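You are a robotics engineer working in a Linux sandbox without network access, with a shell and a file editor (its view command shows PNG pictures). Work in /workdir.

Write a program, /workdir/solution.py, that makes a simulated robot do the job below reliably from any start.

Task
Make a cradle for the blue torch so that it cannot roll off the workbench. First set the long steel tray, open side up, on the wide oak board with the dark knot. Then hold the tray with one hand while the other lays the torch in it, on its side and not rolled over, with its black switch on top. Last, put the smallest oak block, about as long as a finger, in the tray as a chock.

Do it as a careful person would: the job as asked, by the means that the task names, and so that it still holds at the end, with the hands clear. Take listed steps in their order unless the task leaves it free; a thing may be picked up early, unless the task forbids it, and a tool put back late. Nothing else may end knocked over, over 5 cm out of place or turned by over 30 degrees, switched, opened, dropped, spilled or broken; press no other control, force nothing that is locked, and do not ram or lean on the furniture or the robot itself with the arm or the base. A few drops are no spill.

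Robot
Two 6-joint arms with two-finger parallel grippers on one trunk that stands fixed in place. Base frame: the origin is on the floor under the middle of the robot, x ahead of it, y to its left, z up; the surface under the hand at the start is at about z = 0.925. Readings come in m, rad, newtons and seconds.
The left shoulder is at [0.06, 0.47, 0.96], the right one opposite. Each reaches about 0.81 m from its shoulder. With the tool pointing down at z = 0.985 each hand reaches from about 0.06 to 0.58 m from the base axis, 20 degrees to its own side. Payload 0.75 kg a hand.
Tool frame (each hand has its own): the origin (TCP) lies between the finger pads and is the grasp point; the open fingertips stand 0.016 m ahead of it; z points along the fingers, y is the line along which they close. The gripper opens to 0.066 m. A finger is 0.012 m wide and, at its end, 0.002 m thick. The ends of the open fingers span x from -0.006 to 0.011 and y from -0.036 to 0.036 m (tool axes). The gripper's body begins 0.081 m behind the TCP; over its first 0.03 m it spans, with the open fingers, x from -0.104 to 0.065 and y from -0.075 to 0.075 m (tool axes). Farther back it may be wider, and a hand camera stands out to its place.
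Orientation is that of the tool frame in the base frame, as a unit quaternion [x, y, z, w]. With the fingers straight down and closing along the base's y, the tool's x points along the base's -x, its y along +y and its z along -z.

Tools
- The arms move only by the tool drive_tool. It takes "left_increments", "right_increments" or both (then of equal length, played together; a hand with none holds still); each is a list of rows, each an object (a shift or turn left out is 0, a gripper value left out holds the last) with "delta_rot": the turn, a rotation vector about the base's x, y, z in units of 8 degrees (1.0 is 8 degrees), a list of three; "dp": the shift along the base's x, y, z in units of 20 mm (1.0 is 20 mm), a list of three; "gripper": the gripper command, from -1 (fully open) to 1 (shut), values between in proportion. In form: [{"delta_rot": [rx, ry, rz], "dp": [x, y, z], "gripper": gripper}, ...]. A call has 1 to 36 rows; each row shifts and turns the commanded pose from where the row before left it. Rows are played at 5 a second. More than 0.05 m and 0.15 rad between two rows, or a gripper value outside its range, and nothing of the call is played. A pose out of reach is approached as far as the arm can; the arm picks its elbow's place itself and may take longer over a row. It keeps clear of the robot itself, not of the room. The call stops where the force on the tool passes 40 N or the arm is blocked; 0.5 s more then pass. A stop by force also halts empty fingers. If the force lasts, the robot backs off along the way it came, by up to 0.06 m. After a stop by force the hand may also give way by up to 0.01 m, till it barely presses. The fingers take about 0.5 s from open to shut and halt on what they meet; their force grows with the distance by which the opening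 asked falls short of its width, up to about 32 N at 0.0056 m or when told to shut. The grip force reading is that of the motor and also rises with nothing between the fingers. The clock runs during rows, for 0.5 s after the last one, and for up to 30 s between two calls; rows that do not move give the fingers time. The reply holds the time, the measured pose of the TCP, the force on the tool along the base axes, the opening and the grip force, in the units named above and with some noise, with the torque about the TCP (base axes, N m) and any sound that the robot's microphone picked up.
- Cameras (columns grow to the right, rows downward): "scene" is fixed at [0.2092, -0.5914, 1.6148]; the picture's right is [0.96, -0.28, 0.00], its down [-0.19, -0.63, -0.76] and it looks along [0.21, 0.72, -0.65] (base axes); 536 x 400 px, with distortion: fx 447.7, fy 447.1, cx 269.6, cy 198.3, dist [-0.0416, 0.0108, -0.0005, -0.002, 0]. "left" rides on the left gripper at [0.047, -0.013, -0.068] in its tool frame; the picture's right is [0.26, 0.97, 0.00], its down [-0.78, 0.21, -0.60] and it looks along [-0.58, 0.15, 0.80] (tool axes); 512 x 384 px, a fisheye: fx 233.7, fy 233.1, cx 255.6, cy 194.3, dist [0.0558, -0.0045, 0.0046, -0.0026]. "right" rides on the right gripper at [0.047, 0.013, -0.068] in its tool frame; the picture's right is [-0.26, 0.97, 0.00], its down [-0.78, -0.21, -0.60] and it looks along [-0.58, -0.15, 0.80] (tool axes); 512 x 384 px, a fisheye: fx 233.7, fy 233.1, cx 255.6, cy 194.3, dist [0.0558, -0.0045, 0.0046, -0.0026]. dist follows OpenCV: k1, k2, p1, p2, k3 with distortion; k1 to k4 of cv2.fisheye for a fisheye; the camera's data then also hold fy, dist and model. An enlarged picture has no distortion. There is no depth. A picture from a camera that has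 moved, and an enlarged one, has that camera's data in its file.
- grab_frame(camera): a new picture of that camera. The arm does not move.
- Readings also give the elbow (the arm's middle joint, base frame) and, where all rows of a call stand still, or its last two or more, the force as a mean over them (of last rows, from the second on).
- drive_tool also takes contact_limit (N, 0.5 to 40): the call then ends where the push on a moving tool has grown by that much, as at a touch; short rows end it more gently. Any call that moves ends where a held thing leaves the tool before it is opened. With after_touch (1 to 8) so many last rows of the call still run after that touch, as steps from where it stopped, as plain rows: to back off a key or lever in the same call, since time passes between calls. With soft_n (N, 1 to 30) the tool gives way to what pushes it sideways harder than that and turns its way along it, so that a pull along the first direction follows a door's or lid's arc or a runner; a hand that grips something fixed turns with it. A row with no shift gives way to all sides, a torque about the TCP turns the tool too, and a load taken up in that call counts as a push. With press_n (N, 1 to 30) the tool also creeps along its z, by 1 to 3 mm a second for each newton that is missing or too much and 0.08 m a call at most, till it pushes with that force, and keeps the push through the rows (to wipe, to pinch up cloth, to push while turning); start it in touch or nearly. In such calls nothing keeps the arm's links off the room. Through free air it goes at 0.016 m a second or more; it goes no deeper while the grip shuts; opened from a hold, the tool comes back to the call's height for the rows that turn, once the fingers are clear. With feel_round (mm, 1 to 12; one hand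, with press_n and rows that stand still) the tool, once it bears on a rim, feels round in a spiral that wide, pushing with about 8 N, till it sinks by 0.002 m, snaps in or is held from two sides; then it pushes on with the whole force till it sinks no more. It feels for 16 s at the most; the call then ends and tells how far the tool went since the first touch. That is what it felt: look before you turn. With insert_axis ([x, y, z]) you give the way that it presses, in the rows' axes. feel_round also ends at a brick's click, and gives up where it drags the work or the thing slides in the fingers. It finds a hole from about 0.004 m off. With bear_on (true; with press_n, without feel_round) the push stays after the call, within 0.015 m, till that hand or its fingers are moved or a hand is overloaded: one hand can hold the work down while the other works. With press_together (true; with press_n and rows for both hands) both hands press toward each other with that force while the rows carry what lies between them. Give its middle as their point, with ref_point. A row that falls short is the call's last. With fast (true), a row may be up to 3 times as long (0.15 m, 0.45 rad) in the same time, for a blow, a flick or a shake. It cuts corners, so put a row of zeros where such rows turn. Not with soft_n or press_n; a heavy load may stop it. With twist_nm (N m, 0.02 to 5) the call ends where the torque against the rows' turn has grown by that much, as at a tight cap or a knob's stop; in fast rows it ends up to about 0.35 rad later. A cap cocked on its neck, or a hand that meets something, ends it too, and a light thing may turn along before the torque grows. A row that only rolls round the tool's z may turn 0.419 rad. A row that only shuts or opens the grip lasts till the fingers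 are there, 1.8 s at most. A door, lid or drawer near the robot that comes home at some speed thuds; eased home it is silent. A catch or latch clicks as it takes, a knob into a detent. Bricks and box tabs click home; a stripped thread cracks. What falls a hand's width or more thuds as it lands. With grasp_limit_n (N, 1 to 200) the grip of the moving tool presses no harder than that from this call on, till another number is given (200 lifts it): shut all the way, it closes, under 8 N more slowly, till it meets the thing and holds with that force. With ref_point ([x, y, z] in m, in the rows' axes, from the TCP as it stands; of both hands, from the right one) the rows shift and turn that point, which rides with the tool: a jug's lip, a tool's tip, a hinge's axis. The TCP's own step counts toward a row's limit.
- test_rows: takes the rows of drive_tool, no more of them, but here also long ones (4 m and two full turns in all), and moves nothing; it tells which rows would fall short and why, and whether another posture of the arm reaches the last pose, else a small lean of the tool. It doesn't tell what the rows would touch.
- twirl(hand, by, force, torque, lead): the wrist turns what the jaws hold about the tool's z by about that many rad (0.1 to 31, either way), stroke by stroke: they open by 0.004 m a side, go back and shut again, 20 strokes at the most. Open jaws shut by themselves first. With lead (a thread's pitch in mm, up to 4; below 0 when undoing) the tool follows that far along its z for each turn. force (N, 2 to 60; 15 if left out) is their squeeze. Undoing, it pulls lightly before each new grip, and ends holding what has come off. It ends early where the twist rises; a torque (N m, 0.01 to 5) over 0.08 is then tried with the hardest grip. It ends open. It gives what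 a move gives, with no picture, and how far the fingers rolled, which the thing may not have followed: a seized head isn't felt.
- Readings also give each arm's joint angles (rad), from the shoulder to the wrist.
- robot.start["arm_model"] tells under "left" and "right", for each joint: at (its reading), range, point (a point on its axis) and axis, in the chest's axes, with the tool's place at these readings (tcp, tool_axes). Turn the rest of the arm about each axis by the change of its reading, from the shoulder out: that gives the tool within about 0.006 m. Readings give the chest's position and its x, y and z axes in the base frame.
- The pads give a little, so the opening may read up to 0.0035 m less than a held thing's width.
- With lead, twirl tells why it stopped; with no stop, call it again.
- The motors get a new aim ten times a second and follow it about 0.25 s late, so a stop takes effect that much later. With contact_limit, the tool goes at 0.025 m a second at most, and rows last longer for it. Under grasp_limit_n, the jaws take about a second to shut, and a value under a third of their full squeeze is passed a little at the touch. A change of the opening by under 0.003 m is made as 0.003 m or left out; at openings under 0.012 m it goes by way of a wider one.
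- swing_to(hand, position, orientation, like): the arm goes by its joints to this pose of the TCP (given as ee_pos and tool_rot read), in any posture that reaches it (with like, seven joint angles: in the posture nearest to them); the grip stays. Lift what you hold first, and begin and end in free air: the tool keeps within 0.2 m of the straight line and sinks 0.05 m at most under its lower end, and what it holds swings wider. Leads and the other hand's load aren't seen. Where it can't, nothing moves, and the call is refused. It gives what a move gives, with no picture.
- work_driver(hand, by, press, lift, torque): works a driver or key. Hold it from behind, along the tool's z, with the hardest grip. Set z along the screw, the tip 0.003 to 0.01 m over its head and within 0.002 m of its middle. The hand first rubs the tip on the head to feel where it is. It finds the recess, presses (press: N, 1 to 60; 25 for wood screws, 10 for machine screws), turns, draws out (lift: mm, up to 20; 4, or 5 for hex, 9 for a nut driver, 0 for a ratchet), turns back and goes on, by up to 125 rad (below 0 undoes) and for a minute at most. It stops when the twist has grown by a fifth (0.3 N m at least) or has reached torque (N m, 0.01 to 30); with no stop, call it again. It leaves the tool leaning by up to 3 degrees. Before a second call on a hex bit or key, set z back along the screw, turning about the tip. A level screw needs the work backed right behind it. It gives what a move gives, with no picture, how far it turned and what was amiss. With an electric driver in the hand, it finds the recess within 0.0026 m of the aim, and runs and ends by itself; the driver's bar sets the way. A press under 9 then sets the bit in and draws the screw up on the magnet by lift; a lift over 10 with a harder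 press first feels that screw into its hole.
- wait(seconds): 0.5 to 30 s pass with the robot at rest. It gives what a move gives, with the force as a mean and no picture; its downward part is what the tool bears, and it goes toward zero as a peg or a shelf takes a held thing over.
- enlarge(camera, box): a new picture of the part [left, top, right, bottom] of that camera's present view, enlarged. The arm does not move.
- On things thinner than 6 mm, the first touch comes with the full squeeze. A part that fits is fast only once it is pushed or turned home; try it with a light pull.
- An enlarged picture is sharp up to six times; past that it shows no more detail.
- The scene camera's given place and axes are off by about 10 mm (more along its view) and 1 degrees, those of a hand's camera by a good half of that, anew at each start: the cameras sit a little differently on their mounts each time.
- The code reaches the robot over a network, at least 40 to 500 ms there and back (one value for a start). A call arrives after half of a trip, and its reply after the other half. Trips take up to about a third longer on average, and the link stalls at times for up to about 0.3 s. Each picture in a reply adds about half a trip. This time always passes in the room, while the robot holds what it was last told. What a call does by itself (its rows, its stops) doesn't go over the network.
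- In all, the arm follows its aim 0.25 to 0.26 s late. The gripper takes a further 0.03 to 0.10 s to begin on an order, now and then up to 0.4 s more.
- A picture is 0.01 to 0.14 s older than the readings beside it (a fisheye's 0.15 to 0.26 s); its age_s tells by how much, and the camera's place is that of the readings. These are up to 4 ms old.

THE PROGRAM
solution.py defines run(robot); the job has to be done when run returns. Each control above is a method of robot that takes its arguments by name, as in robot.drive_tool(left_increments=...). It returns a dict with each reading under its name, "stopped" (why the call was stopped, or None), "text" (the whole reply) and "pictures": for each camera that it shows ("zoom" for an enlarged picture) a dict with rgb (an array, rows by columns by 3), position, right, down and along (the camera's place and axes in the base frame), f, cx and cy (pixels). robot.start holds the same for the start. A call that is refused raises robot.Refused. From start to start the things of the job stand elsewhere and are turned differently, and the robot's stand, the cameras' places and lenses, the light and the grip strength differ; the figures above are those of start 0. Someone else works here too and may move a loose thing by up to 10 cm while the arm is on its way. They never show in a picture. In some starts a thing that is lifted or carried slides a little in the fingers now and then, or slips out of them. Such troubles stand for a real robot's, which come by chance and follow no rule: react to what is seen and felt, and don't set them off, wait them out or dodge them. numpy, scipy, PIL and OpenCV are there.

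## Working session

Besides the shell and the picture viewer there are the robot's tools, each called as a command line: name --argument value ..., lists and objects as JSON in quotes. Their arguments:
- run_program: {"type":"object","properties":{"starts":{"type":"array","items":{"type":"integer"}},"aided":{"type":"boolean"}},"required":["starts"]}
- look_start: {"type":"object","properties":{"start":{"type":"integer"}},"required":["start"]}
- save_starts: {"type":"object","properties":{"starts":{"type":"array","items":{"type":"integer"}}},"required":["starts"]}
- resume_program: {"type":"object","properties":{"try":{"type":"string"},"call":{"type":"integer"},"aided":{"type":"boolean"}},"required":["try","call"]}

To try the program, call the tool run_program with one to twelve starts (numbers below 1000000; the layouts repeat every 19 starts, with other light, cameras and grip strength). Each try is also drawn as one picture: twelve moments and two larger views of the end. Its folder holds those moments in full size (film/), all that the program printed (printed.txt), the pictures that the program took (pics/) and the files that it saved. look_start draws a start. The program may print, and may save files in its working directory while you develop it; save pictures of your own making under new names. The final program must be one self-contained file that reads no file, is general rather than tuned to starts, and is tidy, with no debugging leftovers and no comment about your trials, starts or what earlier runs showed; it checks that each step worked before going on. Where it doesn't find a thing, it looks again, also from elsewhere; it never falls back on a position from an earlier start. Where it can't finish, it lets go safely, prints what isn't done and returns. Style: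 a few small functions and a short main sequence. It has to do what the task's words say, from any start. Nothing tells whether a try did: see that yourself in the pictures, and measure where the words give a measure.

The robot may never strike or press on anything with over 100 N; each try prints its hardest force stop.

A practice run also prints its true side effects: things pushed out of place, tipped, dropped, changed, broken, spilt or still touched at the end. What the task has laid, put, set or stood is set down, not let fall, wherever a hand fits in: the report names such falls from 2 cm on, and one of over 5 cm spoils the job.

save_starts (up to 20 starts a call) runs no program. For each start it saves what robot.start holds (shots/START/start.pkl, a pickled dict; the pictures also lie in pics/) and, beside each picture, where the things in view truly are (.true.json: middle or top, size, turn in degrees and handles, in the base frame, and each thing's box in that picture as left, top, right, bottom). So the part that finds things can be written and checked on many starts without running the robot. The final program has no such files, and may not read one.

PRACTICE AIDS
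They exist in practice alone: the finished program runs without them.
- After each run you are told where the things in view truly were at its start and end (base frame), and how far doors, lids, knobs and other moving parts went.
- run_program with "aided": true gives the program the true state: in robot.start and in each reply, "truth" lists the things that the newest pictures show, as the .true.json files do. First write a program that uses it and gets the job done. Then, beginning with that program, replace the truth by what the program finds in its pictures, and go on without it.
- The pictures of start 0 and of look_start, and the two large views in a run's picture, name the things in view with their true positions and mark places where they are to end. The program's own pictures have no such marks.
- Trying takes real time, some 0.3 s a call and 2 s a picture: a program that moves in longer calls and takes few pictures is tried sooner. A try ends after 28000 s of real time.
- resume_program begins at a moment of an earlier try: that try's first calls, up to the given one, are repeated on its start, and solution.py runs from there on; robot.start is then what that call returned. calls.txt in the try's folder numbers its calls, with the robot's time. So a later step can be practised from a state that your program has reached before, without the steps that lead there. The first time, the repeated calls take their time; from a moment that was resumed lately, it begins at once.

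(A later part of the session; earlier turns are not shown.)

```bash
cd /workdir && cat src/30_arm.py src/40_hand.py
```

```text
# ---------------------------------------------------------------- moving

UPPER_ARM, FOREARM, HAND = 0.30585, 0.3, 0.2
WIDE = 0.066
BODY_BOXES = [((-0.025, 0.025), (-0.075, 0.075), (-0.12, -0.07)),      # finger rail
              ((-0.104, 0.065), (-0.025, 0.025), (-0.125, -0.081)),    # camera brackets
              ((-0.04, 0.04), (-0.04, 0.04), (-0.24, -0.1))]           # wrist
BODY = [Solid(corners(*box)) for box in BODY_BOXES]
BODY_POINTS = np.vstack([corners(*(np.linspace(a, b, int((b - a) / 0.03) + 2) for a, b in box)) for box in BODY_BOXES])
# Cross-sections of a finger: x from, x to, y from, y to (from the jaw's plane), z.
FINGER_END = (-0.0027, 0.0072, 0.0001, 0.0014, 0.016), (-0.0154, 0.0144, 0.0036, 0.0174, -0.02)
FINGER_STEM = *FINGER_END, (-0.032, 0.012, 0.006, 0.03, -0.065)
FINGER_ROOT = ((-0.01, 0.014, 0.003, 0.022, -0.018), (-0.01, 0.028, 0.003, 0.023, -0.032),
               (-0.01, 0.032, 0.003, 0.023, -0.046), (-0.01, 0.022, 0.003, 0.023, -0.07))


def fingers(opening, sections):
    points = np.vstack([corners(s[:2], s[2:4], s[4:]) for s in sections]) + [0, opening / 2, 0]
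    return [Solid(points), Solid(points * [1, -1, 1])]


def finger_points(opening):
    """Points all over both fingers."""
    tip, neck, *rest = (corners(np.linspace(*s[:2], 3), s[2:4], s[4:]) for s in FINGER_STEM + FINGER_ROOT)
    points = np.vstack([*np.linspace(tip, neck, 7), *rest]) + [0, opening / 2, 0]
    return np.vstack([points, points * [1, -1, 1]])


def hand_at(position, heading=0.0, pitch=0.0, roll=0.0):
    """A tool pose with the fingers pointing down, forward by pitch and to the left by roll."""
    return frame(position, turn(z=heading) @ turn(x=roll) @ turn(y=np.pi - pitch))


def wrist_of(pose):
    return pose[:3, 3] - HAND * pose[:3, 2]


def clearance(points, obstacles):
    """How far some points stay from the (pose, solid) obstacles."""
    return min(solid.distance(apply(inverse(place), points)).min() for place, solid in obstacles)


class Arm:
    """Moves a tool to true poses, as far as the errors of its readings have been learnt."""

    def __init__(self, robot, side):
        self.robot, self.side, self.reply, self.other = robot, side, robot.start, None
        chest = frame(robot.start["chest position"], np.transpose(robot.start["chest axes"]))
        self.shoulder = apply(chest, robot.start["arm_model"][side]["point"][1])
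        self.wrist_offsets, self.rise, self.aim = np.zeros(3), 0.0, self.reading

    @property
    def reading(self):
        return frame(self.reply[self.side + "_ee_pos"],
                     Rotation.from_quat(self.reply[self.side + "_tool_rot"]).as_matrix())

    @property
    def opening(self):
        return self.reply[self.side + "_opening"]

    @property
    def push(self):
        """The upward force on the tool, the joints' friction included."""
        return self.reply[self.side + "_ft_force"][2]

    @property
    def pose(self):
        return self.corrected(self.reading)

    def corrected(self, reading, sign=1):
        """The true pose at a reading or, with sign -1, the reading at a true pose."""
        error = turn(*sign * self.wrist_axes(reading) @ self.wrist_offsets)
        return raised(about(wrist_of(reading), error) @ reading, sign * self.rise)

    def learn(self, error):
        """Take in that the tool's true pose is error @ pose, in height and orientation."""
        true = error @ self.pose
        self.wrist_offsets += np.linalg.solve(self.wrist_axes(self.reading), turn_vector(error[:3, :3]))
        self.rise += true[2, 3] - self.pose[2, 3]

    def bearing(self, place):
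        return np.arctan2(*(place[:3, 3] - self.shoulder)[1::-1])

    def forearm(self, reading):
        """The forearm's axes (z along it), and the wrist's distance and bearing from the shoulder."""
        x, y, z = wrist = wrist_of(reading) - self.shoulder
        stretch, bearing = np.linalg.norm(wrist), np.arctan2(y, x)
        bend = np.arccos(min((FOREARM ** 2 + stretch ** 2 - UPPER_ARM ** 2) / (2 * FOREARM * stretch), 1))
        return turn(z=bearing) @ turn(y=np.arctan2(np.hypot(x, y), z) + bend), stretch, bearing

    def wrist_axes(self, reading):
        along, tool = self.forearm(reading)[0][:, 2], reading[:3, 2]
        return np.transpose([along, unit(np.cross(along, tool)), tool])

    def posture(self, reading):
        """The wrist's distance and bearing from the shoulder, and its three joint angles."""
        axes, stretch, bearing = self.forearm(reading)
        m = axes.T @ reading[:3, :3]
        return stretch, bearing, np.arctan2(m[1, 2], m[0, 2]), np.arccos(m[2, 2]), np.arctan2(m[2, 1], -m[2, 0])

    def effort(self, pose):
        """How awkward a pose is for the arm: 0 when easy, 1 near its limits."""
        stretch, _, twist, flex, spin = self.posture(self.corrected(pose, -1))
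        return max(0, (stretch - 0.53) / 0.06, (0.26 - stretch) / 0.06, (abs(twist) - 1.0) / 0.6,
                   (flex - 1.85) / 0.25, (0.7 - flex) / 0.35, (abs(spin) - 2.3) / 0.6)

    def within_reach(self, pose):
        """The pose, drawn back toward the shoulder as far as the arm needs."""
        back = unit((self.shoulder - wrist_of(pose)) * [1, 1, 0])
        poses = (frame(back * way) @ pose for way in np.arange(0, 0.3, 0.003))
        return next((p for p in poses if self.effort(p) < 0.92), pose)

    def play(self, rows, **options):
        """Play rows and let the arm settle. A stop makes the measured poses the commanded ones."""
        rows = rows + [{}]
        for k in range(0, len(rows), 36):
            reply = self.robot.drive_tool(**{self.side + "_increments": rows[k:k + 36]}, **options)
            self.reply = self.other.reply = reply
            if reply["stopped"] or "out of reach" in reply["text"]:
                self.aim, self.other.aim = self.reading, self.other.reading
                break

    def drive(self, aim, step):
        """Move the commanded pose, the wrist going straight and the hand turning the way it can."""
        start, self.aim = self.aim, aim
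        change = np.subtract(self.posture(aim), self.posture(start))
        yaw = change[1] - change[4]
        rest = turn_vector(turn(z=-yaw) @ aim[:3, :3] @ start[:3, :3].T)
        angle = abs(yaw + rest[2]) + np.linalg.norm(rest[:2])
        count = int(max(np.linalg.norm(aim[:3, 3] - start[:3, 3]) / step, angle / min(6 * step, 0.12))) + 1
        poses = []
        for t in np.linspace(0, 1, count + 1):
            rotation = turn(z=t * yaw) @ turn(*t * rest) @ start[:3, :3]
            between = (1 - t) * start + t * aim
            poses.append(frame(between[:3, 3] + HAND * (rotation[:, 2] - between[:3, 2]) * [1, 1, 0], rotation))
        self.play([{"dp": ((b - a)[:3, 3] / 0.02).tolist(),
                    "delta_rot": (turn_vector(b[:3, :3] @ a[:3, :3].T) / (8 * DEG)).tolist()}
                   for a, b in zip(poses, poses[1:])])

    def nudge(self, pose, step=0.008):
        """Shift the command by what still lies between the tool and a pose."""
        now = self.pose
        self.drive(frame((self.aim + pose - now)[:3, 3], pose[:3, :3] @ now[:3, :3].T @ self.aim[:3, :3]), step)

    def move(self, pose, tolerance=0.015, step=0.02):
        """Go to a pose, as near as it is in reach, and correct what the soft joints leave over."""
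        pose = self.within_reach(pose)
        if apart(self.pose, pose) > 0.08 or pose[2, 3] > self.pose[2, 3] + 0.015:
            self.drive(raised(self.corrected(pose, -1), 0.008), step)
        for _ in range(3):
            if apart(self.pose, pose) > tolerance:
                self.nudge(pose, step / 2)
        if apart(self.pose, pose) > 0.025:
            raise Trouble(f"the {self.side} hand was held up")

    def sink(self, pose, leeway=0.005):
        """Come down to a pose from a little above; friction holds the joints back, so that takes several pushes."""
        self.move(raised(pose, 0.018), 0.005)
        self.nudge(raised(pose, 0.007), 0.005)
        for _ in range(8):
            left_over = self.pose[2, 3] - pose[2, 3]
            if -0.003 < left_over < 0.001 or left_over > 0 and self.push > 14:
                break
            self.nudge(pose if abs(left_over) > 0.003 else raised(self.pose, -0.003), 0.004)
        lag = self.reading[2, 3] - self.aim[2, 3]
        if lag > 0.008:
            self.drive(raised(self.aim, lag - 0.005), 0.01)    # stop leaning on what it has met
        if self.pose[2, 3] - pose[2, 3] > leeway:
            raise Trouble(f"the {self.side} hand met something on its way down")

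    def set_jaws(self, opening, force=200):
        self.play([{"gripper": float(np.clip(1 - 2 * opening / WIDE, -1, 1))}, {}], grasp_limit_n=force)


# ---------------------------------------------------------------- eye and hand together

# How far a fit may slide, turn, rise and tilt from its guess.
UNKNOWN_ARM = 0.02, 0.1, 0.012, 0.06
KNOWN_ARM = 0.006, 0.05, 0.004, 0.004
ASLANT = 0.006, 0.05, 0.008, 0.1
IN_THE_SCENE = 0.01, 0.1, 0.015, 0.012
ON_ITS_MOUNT = 0.01, 0.006, 0.01, 0.006
# How far the fingers open to take each thing, and between which openings they are when they hold it.
OPENING = {TRAY: 0.028, TORCH: 0.048, BLOCK: 0.048}
THICKNESS = {TRAY: (0.001, 0.008), TORCH: (0.024, 0.036), BLOCK: (0.015, 0.042)}


def scene_places(picture, thing, count):
    """The likeliest poses of a thing on the bench, by the scene camera."""
    view = View(picture)
    found = search(view, thing, flat(0.52, 0, BENCH_Z, 0), (0.3, 0.52), thing.period / 2, count)
    return [Fit(view, thing, pose, IN_THE_SCENE, view.eye, (3, 2, 2)).pose for _, pose in found]


def leaning_poses(thing, pose):
    """Ways in which a thing near a pose may lean on the board or on the tray."""
    heights = {BOARD: (), TRAY: (0.02,)}.get(thing, (0.025, 0.055))
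    tilts = [(0, -0.25), (0, 0.25)] + ([(0, 0)] if thing is TORCH else [(-0.3, 0), (0.3, 0)])
    return [levelled(pose, BENCH_Z + height) @ frame(rotation=turn(*tilt)) for height in heights for tilt in tilts]


def lies_over(pose, place, half_length, half_width):
    x, y, _ = apply(inverse(place), pose[:3, 3])
    return abs(x) < half_length and abs(y) < half_width


class Hand(Arm):
    """An arm with its camera, and its own idea of where the things are."""

    def __init__(self, robot, side, places):
        super().__init__(robot, side)
        self.places, self.mount = dict(places), np.eye(4)
        self.landmark = places[BOARD]                   # the board as first seen, to compare notes with the other hand
        self.load = self.held = self.taken_at = None    # the thing it carries, its pose in the hand, the hand's pose then

    def shared(self, pose):
        """A pose as the other hand has it, in this hand's terms."""
        return frame((self.landmark - self.other.landmark)[:3, 3]) @ pose

    def solids(self, pose):
        jaws = fingers(self.opening, FINGER_STEM) + fingers(self.opening, FINGER_ROOT)
        return [(pose, solid) for solid in jaws + BODY]

    def things(self, *but):
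        return [(pose, solid) for thing, pose in self.places.items() if thing not in but for solid in thing.solids]

    def picture(self):
        return self.robot.grab_frame(camera=self.side)["pictures"][self.side]

    def view(self, thing, picture):
        """A view in which to find a thing; the open tray hides only the board."""
        covers = self.things(thing) if thing is BOARD else self.things(thing, TRAY, BOARD)
        covers += self.solids(self.pose)[:4] + self.other.solids(self.shared(self.other.pose))
        return View(picture, self.pose @ self.mount @ inverse(self.reading), covers)

    def calibrate_camera(self):
        """Find how the camera truly sits, from the open fingers against several backgrounds."""
        ends = Thing("fingers", "dark", 0, fingers(WIDE, FINGER_END))
        shifts = corners((-0.006, 0, 0.006), (-0.006, 0, 0.006), np.linspace(-0.02, 0.02, 5))
        lightest = self.robot.start["pictures"][self.side]["rgb"]
        for swing in (0, 0.5, -0.5):
            self.move(self.vantage(raised(self.places[BOARD], BOARD.level), 25, swing))
            picture = self.picture()
            lightest = np.maximum(lightest, picture["rgb"])
            view = View({**picture, "rgb": lightest})
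            guesses = [frame(view.pose[:3, :3] @ shift) @ self.reading for shift in shifts]
            fits = [Fit(view, ends, guess, ON_ITS_MOUNT, view.eye, (30, 20, 10, 5, 3)) for guess in guesses]
            fit = best_fit([(fit.matched, fit) for fit in fits])
            self.mount = inverse(fit.skew @ fit.pose) @ self.reading
            if fit.matched > 0.55:
                return

    def get_bearings(self):
        """Learn the errors of the camera and of the arm's readings, by looking at the board."""
        in_scene = self.places[BOARD]
        self.calibrate_camera()
        for _ in range(2):
            self.spot(BOARD, 25, UNKNOWN_ARM)
            seen = inverse(self.pose) @ self.places[BOARD]
            twist = wrap(yaw_of(in_scene) - yaw_of(self.places[BOARD]), np.pi)
            if abs(twist) < 15 * DEG:
                self.learn(about(self.pose[:3, 3], turn(z=twist)))
                self.places[BOARD] = levelled(self.pose @ seen, BENCH_Z)
        self.landmark = self.places[BOARD]

    def vantage(self, place, lean, swing=0.0):
        """An easy pose from which the camera sees all round a place."""
        heading = self.bearing(place) + swing
        poses = [hand_at(place[:3, 3], heading, pitch * DEG) @ frame((0.05, 0, -0.19)) for pitch in range(lean, 45, 5)]
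        return next((pose for pose in poses if self.effort(pose) < 0.7), poses[-1])

    def level_under(self, thing, pose):
        """The height of what would bear a thing at a pose."""
        if thing in (TORCH, BLOCK) and lies_over(pose, self.places[TRAY], 0.1, 0.052):
            return self.places[TRAY][2, 3] + FLOOR
        return BOARD_Z if thing is not BOARD and lies_over(pose, self.places[BOARD], 0.1, 0.07) else BENCH_Z

    def find(self, thing, picture, guess, spread, yaw_spread, slack=KNOWN_ARM):
        """Find a thing that lies flat around a guess, note its place, and learn from it how the hand stands."""
        view, rated = self.view(thing, picture), []
        around = corners(*[np.linspace(-spread, spread, 9)] * 2, [0])
        for level in {self.level_under(thing, frame(step) @ guess) for step in around}:
            for look in (ON_WOOD if level in (BENCH_Z, BOARD_Z) else ON_STEEL)[thing]:
                fits = sure_fits(view, look, levelled(guess, level), spread, yaw_spread, slack, self.pose[:3, 3])
                rated += [(merit, fit) for merit, fit in fits if self.level_under(thing, fit.pose) == level]
        if rated:
            fit = best_fit(rated)
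            seen = inverse(self.pose) @ fit.skew @ fit.pose
            self.learn(inverse(fit.skew))
            self.places[thing] = levelled(self.pose @ seen, fit.pose[2, 3])
        return bool(rated)

    def find_aslant(self, thing, picture, guesses, spread=0.025, yaw_spread=0.2):
        """Find a thing that hangs in the air or leans on something around some guesses, and note its place."""
        view, looks = self.view(thing, picture), ON_WOOD[thing] + ON_STEEL[thing] if thing is BLOCK else [thing]
        rated = [pair for look in looks for guess in guesses
                 for pair in sure_fits(view, look, guess, spread, yaw_spread, ASLANT)]
        if rated:
            fit = best_fit(rated)
            self.places[thing] = fit.skew @ fit.pose
        return bool(rated)

    def track(self, thing, picture=None):
        """Look again at a thing that should be where it was; tells how far off it lies."""
        before, picture = self.places[thing], picture or self.picture()
        if not (is_level(before) and self.find(thing, picture, before, 0.025, 0.15)
                or before[2, 3] != BENCH_Z and self.find_aslant(thing, picture, [before])):
            raise Trouble(f"the {thing.name} is not where it was")
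        return apart(before, self.places[thing])

    def still_sees(self, thing, picture):
        """Whether a thing still lies where it did, though little of it may show."""
        fit = Fit(self.view(thing, picture), thing, self.places[thing], KNOWN_ARM, self.pose[:3, 3])
        return fit.support > 0.55 and apart(fit.pose, self.places[thing]) < 0.012

    def outlooks(self, thing):
        """Where to look for a thing and from which side: its last place, the scene camera's hints, all over."""
        for swing in (0, 0.7, -0.7):
            yield self.places[thing], swing
        self.park()
        for pose in scene_places(self.robot.grab_frame(camera="scene")["pictures"]["scene"], thing, 3):
            yield pose, 0
        for x, y in itertools.product((0.4, 0.58), (0.0, 0.18, 0.36)):
            yield flat(x, np.copysign(y, self.shoulder[1]), BENCH_Z, 0), 0

    def spot(self, thing, lean=10, slack=KNOWN_ARM):
        """Look for a thing from above until it is found; returns the picture that shows it."""
        for guess, swing in self.outlooks(thing):
            self.move(self.vantage(raised(guess, thing.level), lean, swing))
            picture = self.picture()
            if (self.find(thing, picture, guess, 0.15, thing.period / 2, slack)
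                    or self.find_aslant(thing, picture, leaning_poses(thing, guess), 0.15, thing.period / 2)):
                return picture
        raise Trouble(f"the {thing.name} is nowhere to be seen")

    def follow_load(self, picture):
        """Allow for a slide of the load in the fingers."""
        guess = self.pose @ self.held
        if self.find_aslant(self.load, picture, [guess, frame(0.012 * self.pose[:3, 2]) @ guess], 0.015):
            seen = self.places[self.load][:3, 3]
            if 0.005 < np.linalg.norm(seen - guess[:3, 3]) < 0.025:
                self.held = inverse(self.pose) @ frame(seen, guess[:3, :3])

    def play(self, rows, **options):
        """Play rows, and check that the load stays in the fingers."""
        super().play(rows, **options)
        thing = self.load
        if thing:
            self.places[thing] = self.pose @ self.held
            if self.opening < THICKNESS[thing][0]:
                self.load, self.places[thing] = None, levelled(self.places[thing], BENCH_Z)
                raise Trouble(f"the {thing.name} slipped out of the fingers")

    def reach_for(self, thing, grip):
        """Bring the open fingers to a grip on a thing, steering by the camera on the way down."""
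        self.move(raised(self.places[thing] @ grip, 0.11))
        self.set_jaws(OPENING[thing])
        self.track(thing)
        for _ in range(4):
            self.move(raised(self.places[thing] @ grip, 0.06), 0.008)
            if self.track(thing) < 0.004:
                return self.sink(self.places[thing] @ grip)
        raise Trouble(f"the {thing.name} keeps moving")

    def clasp(self, thing, force=200):
        """Shut the fingers, and check that what they hold is as thick as expected."""
        self.set_jaws(0, force)
        least, most = THICKNESS[thing]
        if not least < self.opening < most:
            raise Trouble(f"the {self.side} hand missed the {thing.name}")

    def take(self, thing, grip, counted_as):
        """Take hold of a thing by a grip. From then on the grip counts as another, which turns the thing."""
        self.reach_for(thing, grip)
        self.clasp(thing)
        self.load, self.taken_at = thing, self.pose
        self.places[thing] = self.places[thing] @ grip @ inverse(counted_as)
        self.held = inverse(self.pose) @ self.places[thing]

    def pull_loose(self):
        """Free the magnetic tray by a pull up and across its wall; a straight pull would strip the fingers off."""
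        self.drive(frame(0.028 * UP - 0.018 * self.places[TRAY][:3, 1]) @ self.aim, 0.008)

    def lift(self, height):
        """Raise the load to a height, drawing it out first if it lies under the tray's overhang."""
        place, tray = self.places[self.load], self.places[TRAY]
        x, y, _ = np.abs(apply(inverse(tray), self.load.outline(place, place[:3, 3] + UP)[0])).T
        if place[2, 3] < tray[2, 3] - 0.025 and np.any((x < 0.115) & (y < 0.065)):
            self.carry(raised(frame(0.05 * unit((place - tray)[:3, 3] * [1, 1, 0])) @ place, 0.008))
        self.move(raised(self.pose, height - self.places[self.load][2, 3]), step=0.015)

    def carry(self, pose, tolerance=0.015):
        self.move(pose @ inverse(self.held), tolerance, 0.015)

    def set_down(self, pose, gap):
        """Lower the load to a pose until it rests, and let go of it."""
        self.sink(raised(pose, -0.002) @ inverse(self.held), 0.01)
        self.let_go(gap)

    def let_go(self, gap):
        """Open the fingers by a gap and draw them up."""
        if self.load:
            place = self.places[self.load]
            self.places[self.load], self.load = levelled(place, self.level_under(self.load, place)), None
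        self.set_jaws(self.opening + gap)
        self.move(raised(self.pose, max(BENCH_Z + 0.13 - self.pose[2, 3], 0)), step=0.01)

    def put_back(self):
        """Return the load to where it was taken from, and withdraw."""
        if self.load:
            with contextlib.suppress(Trouble):
                height = max(self.pose[2, 3], self.taken_at[2, 3]) + 0.03
                for pose in (self.pose, self.taken_at):
                    self.move(raised(pose, height - pose[2, 3]))
                self.sink(self.taken_at)
        with contextlib.suppress(Trouble):
            self.let_go(0.016)
            self.park()

    def park(self):
        """Rise clear of the things and draw back toward the shoulder."""
        self.move(raised(self.pose, max(BENCH_Z + 0.17 - self.pose[2, 3], 0)))
        inward = -np.sign(self.shoulder[1])
        self.move(hand_at(self.shoulder + [0.25, 0.15 * inward, 0.17], 0.5 * inward))
        self.set_jaws(WIDE)
```

```bash
cd /workdir && cat src/50_plan.py src/60_job.py
```

```text
# ---------------------------------------------------------------- planning

BENCH = flat(0.5, 0, 0, 0), slab(3, 3, 0, BENCH_Z)
UNFIT = 3    # the cost from which a plan will not do


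def cheapest(options):
    """The cheapest of some (cost, choices ...) options."""
    return min(options, key=lambda option: option[0])


def rim_grip(x, pitch, lean=0.0):
    """A grip on the tray's left wall, sloping as the wall does but for a lean."""
    return hand_at((x, 0.061, 0.024), 0, pitch, lean - 20 * DEG)


def side_grip(thing, x, heading, pitch, roll=0.0):
    """A grip across the torch or the block, as deep as keeps the fingertips off the ground."""
    height, gap = (0.0197, 0.007) if thing is TORCH else (0.01, 0.007)
    pose = frame((x, 0, height), turn(x=roll)) @ hand_at((0, 0, 0), heading, pitch)
    lowest = apply(pose, finger_points(0.044))[:, 2].min()
    return pose @ frame((0, 0, min((gap - 0.009 * abs(roll) - lowest) / pose[2, 2], 0)))


def torch_grips(x, heading, pitch, *leans):
    """Equally deep grips on the torch that lean sideways by several angles."""
    steepest = max(leans, key=abs)
    return [rolled(lean - steepest) @ side_grip(TORCH, x, heading, pitch, steepest) for lean in leans]


def reach_cost(hand, pose, hover=0.03):
    effort = max(hand.effort(pose), hand.effort(raised(pose, hover)) - 0.1)
    return effort ** 3 + 40 * max(effort - 0.95, 0)


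def room_cost(hand, thing, pose):
    """How tight it is for a hand on its way down to a grip on a thing."""
    body = clearance(apply(pose, BODY_POINTS), [BENCH, *hand.things()])
    around = hand.things(thing)
    if lies_over(hand.places[thing], hand.places[TRAY], 0.1, 0.052) and hand.places[thing][2, 3] > BOARD_Z:
        around = hand.things(thing, TRAY) + [(hand.places[TRAY], wall) for wall in TRAY_WALLS]
    jaws = clearance(apply(pose, finger_points(0.046)) + corners([0], [0], (0, 0.015, 0.03))[:, None], around)
    return (max(0.02 - body, 0) / 0.014) ** 2 + (max(0.004 - jaws, 0) / 0.004) ** 2


def pose_cost(hand, thing, pose):
    return reach_cost(hand, pose) + room_cost(hand, thing, pose)


class Laying:
    """The ways for the right hand to lay a torch that is rolled by some angle, and for the left to hold the tray."""

    def __init__(self, roll=0.0):
        self.lays, self.holds, costs = [], [], []
        for (x, grip_x, cost), pitch, lean in itertools.product([(0, 0.008, 0), (-0.008, 0, 0.5), (-0.012, -0.012, 2)],
                                                                np.arange(15, 46, 10) * DEG, (0, 12 * DEG)):
            steepest = max(lean, abs(lean + roll))
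            grip, _ = torch_grips(grip_x, 0, pitch, lean, lean + roll)
            self.lays.append((flat(x, -0.022, FLOOR, 3 * DEG), grip))    # on the right side, which leaves room for the chock
            costs.append(cost + pitch ** 2 + 10 * steepest ** 2 + UNFIT * (steepest > 27 * DEG))
        self.costs = np.empty((len(costs), 0))
        for x, pitch in itertools.product((0, 0.03, 0.05, 0.07), np.arange(-20, 31, 10) * DEG):
            self.holds.append(raised(rim_grip(x, pitch), 0.002))
            body = apply(self.holds[-1], BODY_POINTS)
            gaps = [clearance(body, [(raised(spot @ grip, height), solid) for solid in BODY for height in (0, 0.04)])
                    for spot, grip in self.lays]
            self.costs = np.c_[self.costs, costs + (np.maximum(0.035 - np.array(gaps), 0) / 0.02) ** 2 + pitch ** 2]

    def cheapest(self, left, right, tray, pick_costs=0):
        """The cost, the torch's pose in the tray, the grip on it and the hold, with the tray where the left has it."""
        lay_costs = np.array([reach_cost(right, right.shared(tray) @ spot @ grip) for spot, grip in self.lays])
        beyond = np.array([apply(tray @ hold, BODY_POINTS)[:, 0].max() - tray[0, 3] - 0.1 for hold in self.holds])
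        hold_costs = [reach_cost(left, tray @ hold) for hold in self.holds] + (np.maximum(beyond, 0) / 0.03) ** 2
        costs = self.costs + (lay_costs + pick_costs)[:, None] + hold_costs
        lay, hold = np.unravel_index(np.argmin(costs), costs.shape)
        return costs[lay, hold], *self.lays[lay], self.holds[hold]


def plan_tray(left, right):
    """The grip on the tray as it lies, the same grip on it when level, and the pose on the board that suits both arms."""
    tray, board, laying, options = left.places[TRAY], left.places[BOARD], Laying(), []
    picks = [(reach_cost(left, tray @ grip, 0.06) + pitch ** 2, grip, rim_grip(0, pitch))
             for pitch in np.arange(15, 36, 10) * DEG for grip in [rim_grip(0, pitch, -np.arcsin(tray[2, 1]))]]
    shifts = sorted(corners(*[np.linspace(-1.2, 1.2, 7)] * 2, [0]), key=np.linalg.norm)
    for shift, yaw in itertools.product(shifts, np.arange(10, 65, 10) * DEG):
        goal = flat(*apply(board, shift * [0.03, 0.021, 0])[:2], BOARD_Z, yaw)
        cost, *grips = cheapest((cost + reach_cost(left, goal @ level), grip, level) for cost, grip, level in picks)
        cost += shift @ shift + 0.8 * abs(wrap(yaw - yaw_of(board), np.pi))
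        if not options or cost + laying.costs.min() < cheapest(options)[0]:
            options.append((cost + laying.cheapest(left, right, goal)[0], *grips, goal))
    return cheapest(options)[1:]


def plan_torch(left, right, roll):
    """What it adds to the cost to take the torch as it lies, its pose in the tray, the grip on it and the hold."""
    laying, torch = Laying(roll), right.places[TORCH] @ rolled(roll)
    pick_costs = [pose_cost(right, TORCH, torch @ grip) for _, grip in laying.lays]
    cost, *plan = laying.cheapest(left, right, left.places[TRAY], pick_costs)
    return cost - Laying().cheapest(left, right, left.places[TRAY])[0], *plan


def chock_pose(right):
    """The block's pose beside the torch's handle, on the side with more room."""
    torch, tray = right.places[TORCH], right.places[TRAY]
    x, y, _ = apply(inverse(tray) @ torch, (-0.035, 0, 0))
    return tray @ flat(np.clip(x, -0.05, 0.05), np.clip(y - np.sign(y) * 0.048, -0.03, 0.03), FLOOR, 0)


def plan_block(right):
    """The cost of taking the block straight to the tray, the grip, and the same grip on its pose there."""
    block, goal = right.places[BLOCK], chock_pose(right)
    return cheapest((pose_cost(right, BLOCK, block @ grip) + reach_cost(right, goal @ there) + pitch ** 2, grip, there)
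                    for heading, pitch in itertools.product((0, np.pi), np.arange(0, 46, 5) * DEG)
                    for grip, there in [(side_grip(BLOCK, 0, heading, pitch), side_grip(BLOCK, 0, 0, pitch))])


def plan_regrip(right, thing, roll):
    """The grips by which to take a thing and to put it down again, rolled back as far as may be."""
    place, options = right.places[thing], []
    for heading, pitch in itertools.product((0, np.pi), np.arange(0, 46, 15) * DEG):
        if thing is TORCH:
            for lean in np.clip([roll / 2, roll / 4, 0, -0.25, 0.25, -0.5, 0.5], -0.52, 0.52):
                after = np.clip(lean - roll, -0.52, 0.52)
                cost = pitch ** 2 + lean ** 2 + after ** 2 + 3 * abs(roll - lean + after)
                for x in (0.008, -0.02) if abs(roll - lean) < 40 * DEG else (-0.02,):    # off the switch
                    options.append((cost - 20 * x, *torch_grips(x, heading, pitch, lean, after)))
        else:
            for askew, lean in itertools.product(np.arange(-25, 26, 12.5) * DEG, np.arange(-20, 21, 10) * DEG):
                grip = side_grip(BLOCK, 0, heading + askew, pitch, lean)
                options.append((pitch ** 2 + 4 * askew ** 2 + 10 * lean ** 2, grip, flat(0, 0, 0, -askew) @ grip))
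    return cheapest((cost + pose_cost(right, thing, place @ grip), grip, after) for cost, grip, after in options)[1:]


def handy_pose(right, thing, grip):
    """A free pose on the bench to put a thing by a grip, from which it is easy to take to the tray."""
    here, options = right.places[thing], []
    points = np.vstack([solid.points for solid in thing.solids])
    spots = [here[:3, 3], *corners(np.arange(0.42, 0.55, 0.04), right.places[BOARD][1, 3] - np.arange(0.17, 0.3, 0.04), [0])]
    for (x, y, _), turned in itertools.product(spots, np.arange(-90, 91, 15) * DEG):
        pose = flat(x, y, BENCH_Z, right.bearing(flat(x, y, 0, 0)) + turned)
        tight = max(0.04 - clearance(apply(pose, points), right.things(thing)), 0)
        cost = (tight / 0.012) ** 2 + 4 * np.linalg.norm((pose - here)[:2, 3]) + 20 * max(0.4 - x, 0) + 0.3 * turned ** 2
        if not options or cost < cheapest(options)[0]:
            cost += sum(pose_cost(right, thing, pose @ g) for g in (grip, side_grip(thing, 0, 0, 30 * DEG)))
            options.append((cost, pose))
    return cheapest(options)[1]


# ---------------------------------------------------------------- the job

def torch_roll(right, picture):
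    """How far the torch is rolled; a switch that no view shows counts as underneath, by way of the far side."""
    roll = switch_roll(right.view(TORCH, picture), right.places[TORCH])
    for swing in (0.9, -0.9):
        if roll is None:
            right.move(right.vantage(raised(right.places[TORCH], TORCH.level), 30, swing))
            picture = right.picture()
            right.track(TORCH, picture)
            roll = switch_roll(right.view(TORCH, picture), right.places[TORCH])
    crosswise = np.sin(right.bearing(right.places[TORCH]) - yaw_of(right.places[TORCH]))
    return np.copysign(np.pi, 0.5 - crosswise) if roll is None else roll


def rearrange(right, thing, roll=0.0):
    """Put a thing down on the bench so that it is easier to take: nearer, along the arm and less rolled."""
    grip, after = plan_regrip(right, thing, roll)
    goal = handy_pose(right, thing, after)
    right.take(thing, grip, after)
    height = right.places[thing][2, 3] + 0.05
    right.lift(height)
    right.carry(levelled(goal, height))
    right.follow_load(right.picture())
    right.set_down(goal, 0.016)


def bring_over_tray(right, goal):
    """Lift the load over the tray's rim and bring it in lengthwise; returns a picture from there."""
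    right.lift(goal[2, 3] + 0.05)
    if apart(right.places[right.load], goal) > 0.1:
        right.carry(raised(goal, 0.05) @ frame((-0.08, 0, 0)))
    right.carry(raised(goal, 0.04), tolerance=0.008)
    picture = right.picture()
    right.follow_load(picture)
    return picture


def set_tray(left, right):
    left.spot(TRAY)
    right.places[TRAY] = right.shared(left.places[TRAY])
    right.spot(BOARD, 25)
    left.places[BOARD] = left.shared(right.places[BOARD])
    grip, level, goal = plan_tray(left, right)
    left.take(TRAY, grip, level)
    left.pull_loose()
    left.lift(BOARD_Z + 0.03)
    left.carry(raised(goal, 0.03))
    picture = right.picture()
    if not right.find_aslant(TRAY, picture, [right.shared(left.places[TRAY])]):
        raise Trouble("the tray does not hang as it should")
    left.held = inverse(left.pose) @ left.shared(right.places[TRAY])
    if not right.still_sees(BOARD, picture):
        raise Trouble("the board is not where it was")
    left.set_down(goal, 0.025)


def lay_torch(left, right):
    for _ in range(6):
        roll = torch_roll(right, right.spot(TORCH))
        cost, spot, grip, hold = plan_torch(left, right, roll)
        if cost < UNFIT and right.places[TORCH][2, 3] == BENCH_Z:
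            break
        rearrange(right, TORCH, roll)
    else:
        raise Trouble("the torch cannot be taken upright")
    right.take(TORCH, rolled(roll) @ grip, grip)
    left.reach_for(TRAY, hold)
    left.clasp(TRAY, 6)
    if apart(right.shared(left.places[TRAY]), right.places[TRAY]) > 0.008:
        right.places[TRAY] = right.shared(left.places[TRAY])
    goal = right.places[TRAY] @ spot
    bring_over_tray(right, goal)
    right.set_down(goal, 0.014)
    left.let_go(0.025)
    left.park()


def put_block(left, right):
    for _ in range(3):
        right.spot(BLOCK)
        cost, grip, there = plan_block(right)
        if cost < UNFIT:
            break
        if lies_over(right.places[BLOCK], right.places[TRAY], 0.1, 0.052):
            return    # it has fallen in, too near the torch for the fingers
        rearrange(right, BLOCK)
    else:
        raise Trouble("the block is out of reach")
    right.take(BLOCK, grip, there)
    picture = bring_over_tray(right, chock_pose(right))
    if not right.still_sees(TRAY, picture):
        raise Trouble("the tray is not where it was")
    right.set_down(chock_pose(right), 0.008)


def tray_is_set(right, picture):
    board = right.places[BOARD]
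    return (right.find(TRAY, picture, flat(*board[:2, 3], BOARD_Z, 0.7), 0.06, np.pi / 2)
            and lies_over(right.places[TRAY], board, 0.055, 0.04) and right.still_sees(BOARD, picture))


def lies_in_tray(right, picture, thing):
    tray = right.places[TRAY]
    return right.find(thing, picture, tray, 0.06, thing.period / 2) and right.places[thing][2, 3] == tray[2, 3] + FLOOR


def torch_is_laid(right, picture):
    roll = switch_roll(right.view(TORCH, picture), right.places[TORCH]) if lies_in_tray(right, picture, TORCH) else None
    return roll is not None and abs(roll) < 17 * DEG


def block_is_in(right, picture):
    return lies_in_tray(right, picture, BLOCK)


ATTEMPTS = 20
STEPS = [(set_tray, tray_is_set, "the tray is not on the board"),
         (lay_torch, torch_is_laid, "the torch does not lie in the tray with its switch on top"),
         (put_block, block_is_in, "the block is not in the tray")]


def steps_that_hold(right, count):
    """How many of the first steps are seen to hold, from over the board."""
    done = 0
    for swing in (0, 0.5, -0.5):
        if done < count:
            right.move(right.vantage(raised(right.places[BOARD], 0.05), 25, swing))
            picture = right.picture()
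        while done < count and STEPS[done][1](right, picture):
            done += 1
    return done


def try_next_step(left, right, done):
    """Try the first step that is not done; tells how many steps hold afterwards."""
    try:
        STEPS[done][0](left, right)
        return steps_that_hold(right, done + 1)
    except Trouble as trouble:
        print(f"Trying again: {trouble}.")
        right.put_back()
        left.put_back()
        return steps_that_hold(right, done)


def run(robot):
    scene = robot.start["pictures"]["scene"]
    places = {thing: scene_places(scene, thing, 1)[0] for thing in (BOARD, TRAY, TORCH, BLOCK)}
    left, right = Hand(robot, "left", places), Hand(robot, "right", places)
    left.other, right.other = right, left
    done = 0
    try:
        left.get_bearings()
        left.spot(TRAY)
        right.get_bearings()
        for _ in range(ATTEMPTS):
            if done < len(STEPS):
                done = try_next_step(left, right, done)
    except (Trouble, robot.Refused) as trouble:
        print(f"Giving up: {trouble}.")
        left.put_back()
    right.put_back()
    for _, _, lack in STEPS[done:]:
        print(f"Not done: {lack}.")
```

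```bash
cd /workdir && cat work/build.py work/trace.py work/drop.py work/t_air.py work/edit.py; cat work/dbg.py
```

```text
import glob,sys
parts=sorted(glob.glob('/workdir/src/*.py'))
src=''.join(open(p).read() for p in parts).rstrip()+'\n'
open('/workdir/work/core.py','w').write(src)
if len(sys.argv)>1:
    extra=''.join('\n\n'+open(a).read() for a in sys.argv[1:] if a!='final')
    open('/workdir/solution.py','w').write(src+extra)
"""dev wrapper: logs calls and prints belief against truth"""
import traceback,time as _time
_run=run; RB=[None]; EVENTS=[]
def _n(): return len(RB[0].log)-1
def _say(*a): print(f"[{_n()}]",*a)
def _truth(name):
    rb=RB[0]
    if name not in rb.truth or 'centre' not in rb.truth[name]: return ''
    t=rb.truth[name]; return f"T({t['centre'][0]:.3f},{t['centre'][1]:.3f},z{t['foot_top_z'][0]:.3f} y{t['yaw']+NAMES[t['name']][1]:.0f} t{t['tilt']:.0f})"
def _p(p): return f"({p[0,3]:.3f},{p[1,3]:.3f},z{p[2,3]:.3f} y{yaw_of(p)/DEG:.0f} r{np.arcsin(p[2,1])/DEG:.0f} p{-np.arcsin(p[2,0])/DEG:.0f})"
def _ang(g):
    y=g[:3,1]
    return f"x{g[0,3]*1000:.0f} hd{np.arctan2(-y[0],y[1])/DEG:.0f} p{np.arcsin(g[2,0]/np.hypot(g[2,0],g[2,2]))/-DEG:.0f} r{np.arcsin(y[2])/DEG:.0f}"
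_LAST=[None]
_sf=sure_fits
def sure_fits(view,thing,guess,spread,yaw_spread,slack,pivot=None):
    rs=_sf(view,thing,guess,spread,yaw_spread,slack,pivot); r=max(rs,key=lambda p:p[0],default=(0,None))
    EVENTS.append(dict(n=_n(),pic=RB[0].picno(view.picture),cam=view.pose,covers=[(p,s.points) for p,s in view.covers],thing=thing.name,cue=thing.cue,level=thing.level,mirrored=thing.mirrored,guess=guess,pivot=pivot,slack=slack,spread=spread,yaw_spread=yaw_spread,merit=r[0],fit=r[1] and (r[1].skew@r[1].pose)))
    if r[1] and (_LAST[0] is None or r[0]>_LAST[0][0]): _LAST[0]=(*r,thing)
    return rs
def _q():
    r=_LAST[0]; _LAST[0]=None
    return '' if r is None else f"m{r[1].matched:.2f} s{r[1].support:.2f} st{r[1].strain:.1f}"+" EDGE"*(r[2].level==0.03)
Rec.picno=lambda s,pic:next((i for i,(n,k,r) in enumerate(s.log) if any(p is pic for p in r.get('pictures',{}).values())),-1)
def _wrap(owner,name,after):
    f=getattr(owner,name) if owner else globals()[name]
    def g(*a,**k):
        try: r=f(*a,**k)
        except Trouble as e:
            if not getattr(e,'told',0): _say('TROUBLE',name,e); e.told=1
            raise
        t=after(r,*a,**k)
        if t: _say(t)
        return r
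    if owner: setattr(owner,name,g)
    else: globals()[name]=g
_wrap(Hand,'find',lambda r,h,th,*a,**k:f"{h.side[0]} find {th.name} "+(f"{_p(h.places[th])} {_q()}" if r else 'NO')+f" {_truth(th.name)}")
_wrap(Hand,'find_aslant',lambda r,h,th,pic,gs,*a:f"{h.side[0]} aslant {th.name} {_p(h.places[th]) if r else 'NO'} "+(f"guess {_p(gs[0])}" if len(gs)==1 else '')+f" {_q()} {_truth(th.name)}")
_wrap(Hand,'clasp',lambda r,h,th,*a:f"{h.side[0]} clasp {th.name} {h.opening:.4f} rel {(inverse(h.places[th])@h.pose)[:3,3]*1000} {_ang(inverse(h.places[th])@h.pose)}")
_wrap(Hand,'sink',lambda r,h,p,*a:f"{h.side[0]} down {gap(h.pose,p)} push {h.push:.0f} open {h.opening:.4f}")
_wrap(Hand,'get_bearings',lambda r,h:f"{h.side[0]} bearings {h.wrist_offsets/DEG} rise {h.rise*1000:.0f} mount {h.mount[:3,3]*1000}")
_wrap(None,'switch_roll',lambda r,*a:f"roll {r if r is None else round(r/DEG)}")
_wrap(None,'plan_tray',lambda r,l,_:f"plan tray {_ang(r[0])} {_p(r[2])} off {(r[2]-l.places[BOARD])[:2,3]*1000}")
_wrap(None,'plan_torch',lambda r,*a:f"plan torch c{r[0]:.1f} x{r[1][0,3]*1000:.0f} {_ang(r[2])} hold {_ang(r[3])}")
_wrap(None,'plan_block',lambda r,*a:f"plan block c{r[0]:.1f} {_ang(r[1])}")
_wrap(None,'plan_regrip',lambda r,*a:f"plan regrip {_ang(r[0])} -> {_ang(r[1])}")
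_wrap(None,'handy_pose',lambda r,*a:f"handy {_p(r)}")
_wrap(None,'steps_that_hold',lambda r,h,c:f'HOLD {r} of {c}')
_wrap(Hand,'still_sees',lambda r,h,th,p:f'still {th.name} {r}')
_wrap(Hand,'move',lambda *a,**k:None)
_wrap(Hand,'play',lambda *a,**k:None)
def run(robot):
    import sys,io
    RB[0]=rb=Rec(robot); out=sys.stdout; sys.stdout=buf=io.StringIO(); t0=_time.time()
    try: _run(rb)
    except Exception: traceback.print_exc(file=buf,limit=-3)
    finally:
        sys.stdout=out; rb.save(); pickle.dump(EVENTS,open('events.pkl','wb')); open('trace.txt','w').write(buf.getvalue())
        print(' | '.join(l.replace('Trying again: the','').replace('plan regrip','regrip')[:(12 if l[0]=='[' else 45)] for l in buf.getvalue().split('\n') if l and (l[0]!='[' or 'regrip' in l) and 'left the tool' not in l)[-700:])
        print('calls',_n(),'clock',[r['clock'] for _,_,r in rb.log if 'clock' in r][-1],f'real {_time.time()-t0:.0f}')
"""dev: staged drops to test the recovery"""
_rng=[None]; _plan={}; _carry=Hand.carry
def _dropping(self,pose,tolerance=0.015):
    if _rng[0] is None:
        r=_rng[0]=np.random.default_rng(int(sum(RB[0].start['left_joint angles']+RB[0].start['right_joint angles'])*1e4)%10007+SEED)
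        _plan.update({TRAY:[0,r.uniform(.25,.65)]})
        for t in (TORCH,BLOCK): _plan[t]=[0,r.uniform(.65,1)] if r.random()<.5 else [1,r.uniform(0,1)]
    th=self.load
    if th in _plan and pose[2,3]>BOARD_Z+0.025 and th.name in WHICH:
        _plan[th][0]-=1
        if _plan[th][0]<0:
            f=_plan.pop(th)[1]; a=self.places[th]
            mid=frame((1-f)*a[:3,3]+f*pose[:3,3],turn(*f*turn_vector(pose[:3,:3]@a[:3,:3].T))@a[:3,:3])
            _carry(self,mid); print(f'DROP {th.name} {f:.2f}')
            Arm.play(self,[{'gripper':float(1-2*(self.opening+0.02)/WIDE)},{},{}]); self.set_jaws(0)
    _carry(self,pose,tolerance)
Hand.carry=_dropping
SEED=0; WHICH=('tray','torch','block')
"""replay in-hand fits: new shift against the truth's (offset from last flat find removed)"""
from ev import *
import glob,re,os,sys
from multiprocessing import Pool
def one(d):
    run=os.path.basename(d); log,E=load(run); tr=open(d+'/trace.txt').read().split('\n'); seen=set(); out=[]
    for e in E:
        if e['thing'] in('torch','block') and e['pivot'] is None and e['spread']<.03 and e['n'] not in seen and log[e['pic']-1][2].get('right_finger_force',0)>10:
            seen.add(e['n']); v=view_of(log,e); r=log[e['pic']-1][2]; th=THINGS[e['thing']]; g=e['guess']
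            z=Rotation.from_quat(r['right_tool_rot']).as_matrix()[:,2]
            looks=ON_WOOD[th]+ON_STEEL[th] if th is BLOCK else [th]
            rated=[p for look in looks for gg in (g,frame(.012*z)@g) for p in sure_fits(v,look,gg,.015,.2,ASLANT)]
            old=[x for x in E if x['n']==e['n'] and x['thing']==e['thing'] and x['fit'] is not None]
            o=(max(old,key=lambda x:x['merit'])['fit']-g)[:3,3]*1000 if old else None
            f=best_fit(rated) if rated else None; s=f and ((f.skew@f.pose)-g)[:3,3]*1000
            if f is None or o is None or np.linalg.norm(s)>5 or np.linalg.norm(o)>5:
                l=[l for l in tr if l.startswith(f"[{e['n']}] r aslant")][0]
                out.append(f"{run} {e['n']} {e['thing']} old {o} new {s} {f and round(f.matched,2)} g {g[:3,3]*1000} T({l.split('T(')[1]}")
    return out,len(seen)
if __name__=='__main__':
    n=0
    for o,k in Pool(4).map(one,sorted(sum([glob.glob(f'/workdir/runs/{a}_*') for a in sys.argv[1:]],[]))):
        n+=k
        for l in o: print(l)
    print(n)
def sub(p,pairs):
    p='/workdir/'+p; s=open(p).read()
    for a,b in pairs:
        if isinstance(a,tuple):
            i=s.index(a[0]); j=s.index(a[1],i) if a[1] else len(s); s=s[:i]+b+s[j:]
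        else:
            assert s.count(a)==1,(p,a,s.count(a)); s=s.replace(a,b)
    open(p,'w').write(s)
"""development helpers appended to experiments"""
import pickle
np.set_printoptions(precision=1,suppress=True,linewidth=200)
NAMES={'magnetic parts tray':('tray',90),'thick oak sample':('board',90),'torch':('torch',0),'oak scrap':('block',0)}
class Rec:
    def __init__(s, robot):
        s.r=robot; s.start=robot.start; s.Refused=robot.Refused; s.log=[('start',{},robot.start)]; s.truth={}; s.note(robot.start)
    def note(s,r):
        for t in r.get('truth',[]):
            if t['name'] in NAMES: s.truth[NAMES[t['name']][0]]=t
    def __getattr__(s,name):
        def f(**k):
            r=getattr(s.r,name)(**k); s.log.append((name,k,r)); s.note(r)
            if r.get('stopped'): print('   STOP',len(s.log)-1,r['stopped'])
            if 'out of reach' in r['text']: print('   SHORT',len(s.log)-1,[l for l in r['text'].split('\n') if 'out of reach' in l])
            return r
        return f
    def save(s): pickle.dump(s.log,open('log.pkl','wb'))
    def pose(s,n):
        t=s.truth[n]; return flat(*t['centre'][:2],t['foot_top_z'][0],(t['yaw']+NAMES[t['name']][1])*DEG)
    def say(s,n):
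        t=s.truth[n]; return f"{n} {t['centre']} yaw {t['yaw']} tilt {t['tilt']} z {t['foot_top_z']}"
def gap(a,b): 
    return f"{(a[:3,3]-b[:3,3])*1000}mm {turn_vector(a[:3,:3]@b[:3,:3].T)/DEG}deg"
def zoom_at(rb,p,half=45):
    u=View(rb.start['pictures']['scene']).project(np.array(p)); u=np.clip(u,[half*1.33,half],[535-half*1.33,399-half])
    return rb.enlarge(camera='scene',box=[int(u[0]-half*1.33),int(u[1]-half),int(u[0]+half*1.33),int(u[1]+half)])
```

```bash
cd /workdir && python3 work/build.py && cd work && time python3 t_air.py 031 034 2>&1 | cut -c1-220
```

```text
031_start67 262 block old None new None None g [ 538.7 -223.9  971.1] T(0.546,-0.236,z0.969 y162 t11)
031_start78 165 torch old [4.9 3.6 1.4] new [4.9 3.6 1.4] 0.46 g [ 432.4  -49.7 1011.4] T(0.432,-0.046,z1.009 y51 t1)
031_start78 265 block old [-2.8 -2.7 -6.4] new [-0.4 -0.5 -7.4] 0.61 g [ 368.1  -58.7 1006.5] T(0.368,-0.054,z0.995 y-131 t4)
031_start80 102 torch old [ 3.7  6.  -2.4] new [-1.1  1.  -1.7] 0.53 g [ 457.2 -144.1  996.5] T(0.461,-0.151,z0.987 y48 t91)
031_start80 221 torch old [ 6.   4.9 -0.8] new [ 1.1  1.6 -0.4] 0.6 g [ 451.8 -157.2  978.9] T(0.460,-0.167,z0.960 y39 t157)
031_start80 312 torch old [5.1 4.1 0.3] new [4.9 4.1 0.3] 0.59 g [ 448.2 -159.1  993.5] T(0.456,-0.172,z0.986 y41 t86)
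031_start80 367 torch old [ 6.5  4.4 -0.2] new [0.5 0.7 0.3] 0.57 g [ 445.3 -159.   997.9] T(0.454,-0.172,z0.991 y41 t86)
031_start81 191 torch old None new None None g [ 463.6   25.6 1006.9] T(0.457,0.025,z1.006 y44 t3)
031_start83 310 block old [-0.5 -1.6 -8.4] new [-0.2 -1.3 -8.4] 0.61 g [ 430.6   11.8 1010.9] T(0.426,0.017,z0.998 y-139 t8)
031_start84 67 torch old [ -8.7 -11.5   2.9] new [ -8.7 -11.6   2.9] 0.33 g [ 474.2  -36.5 1010.1] T(0.473,-0.033,z1.008 y52 t3)
031_start85 126 torch old [2.3 5.  0.3] new [4.8 6.6 0. ] 0.51 g [ 417.  -232.5  982.7] T(0.416,-0.228,z0.980 y50 t3)
034_start83 66 torch old None new None None g [ 495.7   11.4 1006.4] T(0.488,0.015,z1.004 y43 t3)
034_start87 88 torch old [6.9 4.3 1.2] new [6.2 3.7 1.3] 0.52 g [ 427.7 -286.   987.6] T(0.426,-0.279,z0.985 y42 t3)
034_start87 164 block old [11.4  0.5  2.4] new [ 9.  -4.6 -6.6] 0.68 g [ 681.8 -291.3  975.1] T(0.680,-0.279,z0.974 y2 t8)
034_start89 113 torch old None new None None g [ 503.7   12.9 1012.4] T(0.493,0.023,z1.010 y45 t10)
034_start90 146 block old [24.  22.2  1.1] new [-1.6 -1.2 -0.5] 0.52 g [ 411.    31.8 1012.9] T(0.407,0.034,z1.008 y-139 t90)
034_start91 89 block old [6.6 5.3 0.3] new [6.5 5.2 0.3] 0.46 g [ 538.2 -222.1  967.6] T(0.539,-0.218,z0.960 y43 t12)
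034_start93 77 torch old [ 4.9  5.7 -1.2] new [ 0.8  2.8 -0.5] 0.53 g [ 416.5 -113.8  976.3] T(0.412,-0.113,z0.974 y45 t2)
034_start93 107 torch old [-1.4 -0.9  1.5] new [ 5.6  5.3 -0.1] 0.5 g [ 408.9 -119.7  971.5] T(0.406,-0.119,z0.968 y44 t2)
034_start93 135 torch old [0.7 0.2 1.2] new [7.4 3.8 0.3] 0.5 g [ 411.8 -111.3  969.5] T(0.408,-0.111,z0.968 y30 t1)
034_start94 102 block old [ 4.7 -1.8  1.2] new [ 4.7 -1.8  1.2] 0.68 g [ 459.8 -201.6  968.5] T(0.452,-0.204,z0.965 y138 t7)
034_start95 105 torch old [-6.  -9.5  4. ] new [-11.4 -15.1   3.7] 0.32 g [ 468.9  -46.9 1004.6] T(0.478,-0.052,z1.003 y53 t6)
034_start95 142 block old None new [ -2.9  -2.6 -11.6] 0.71 g [ 409.3  -44.  1009.4] T(0.418,-0.046,z0.993 y-129 t4)
80
real	0m47.434s
user	1m28.942s
sys	0m2.069s
```

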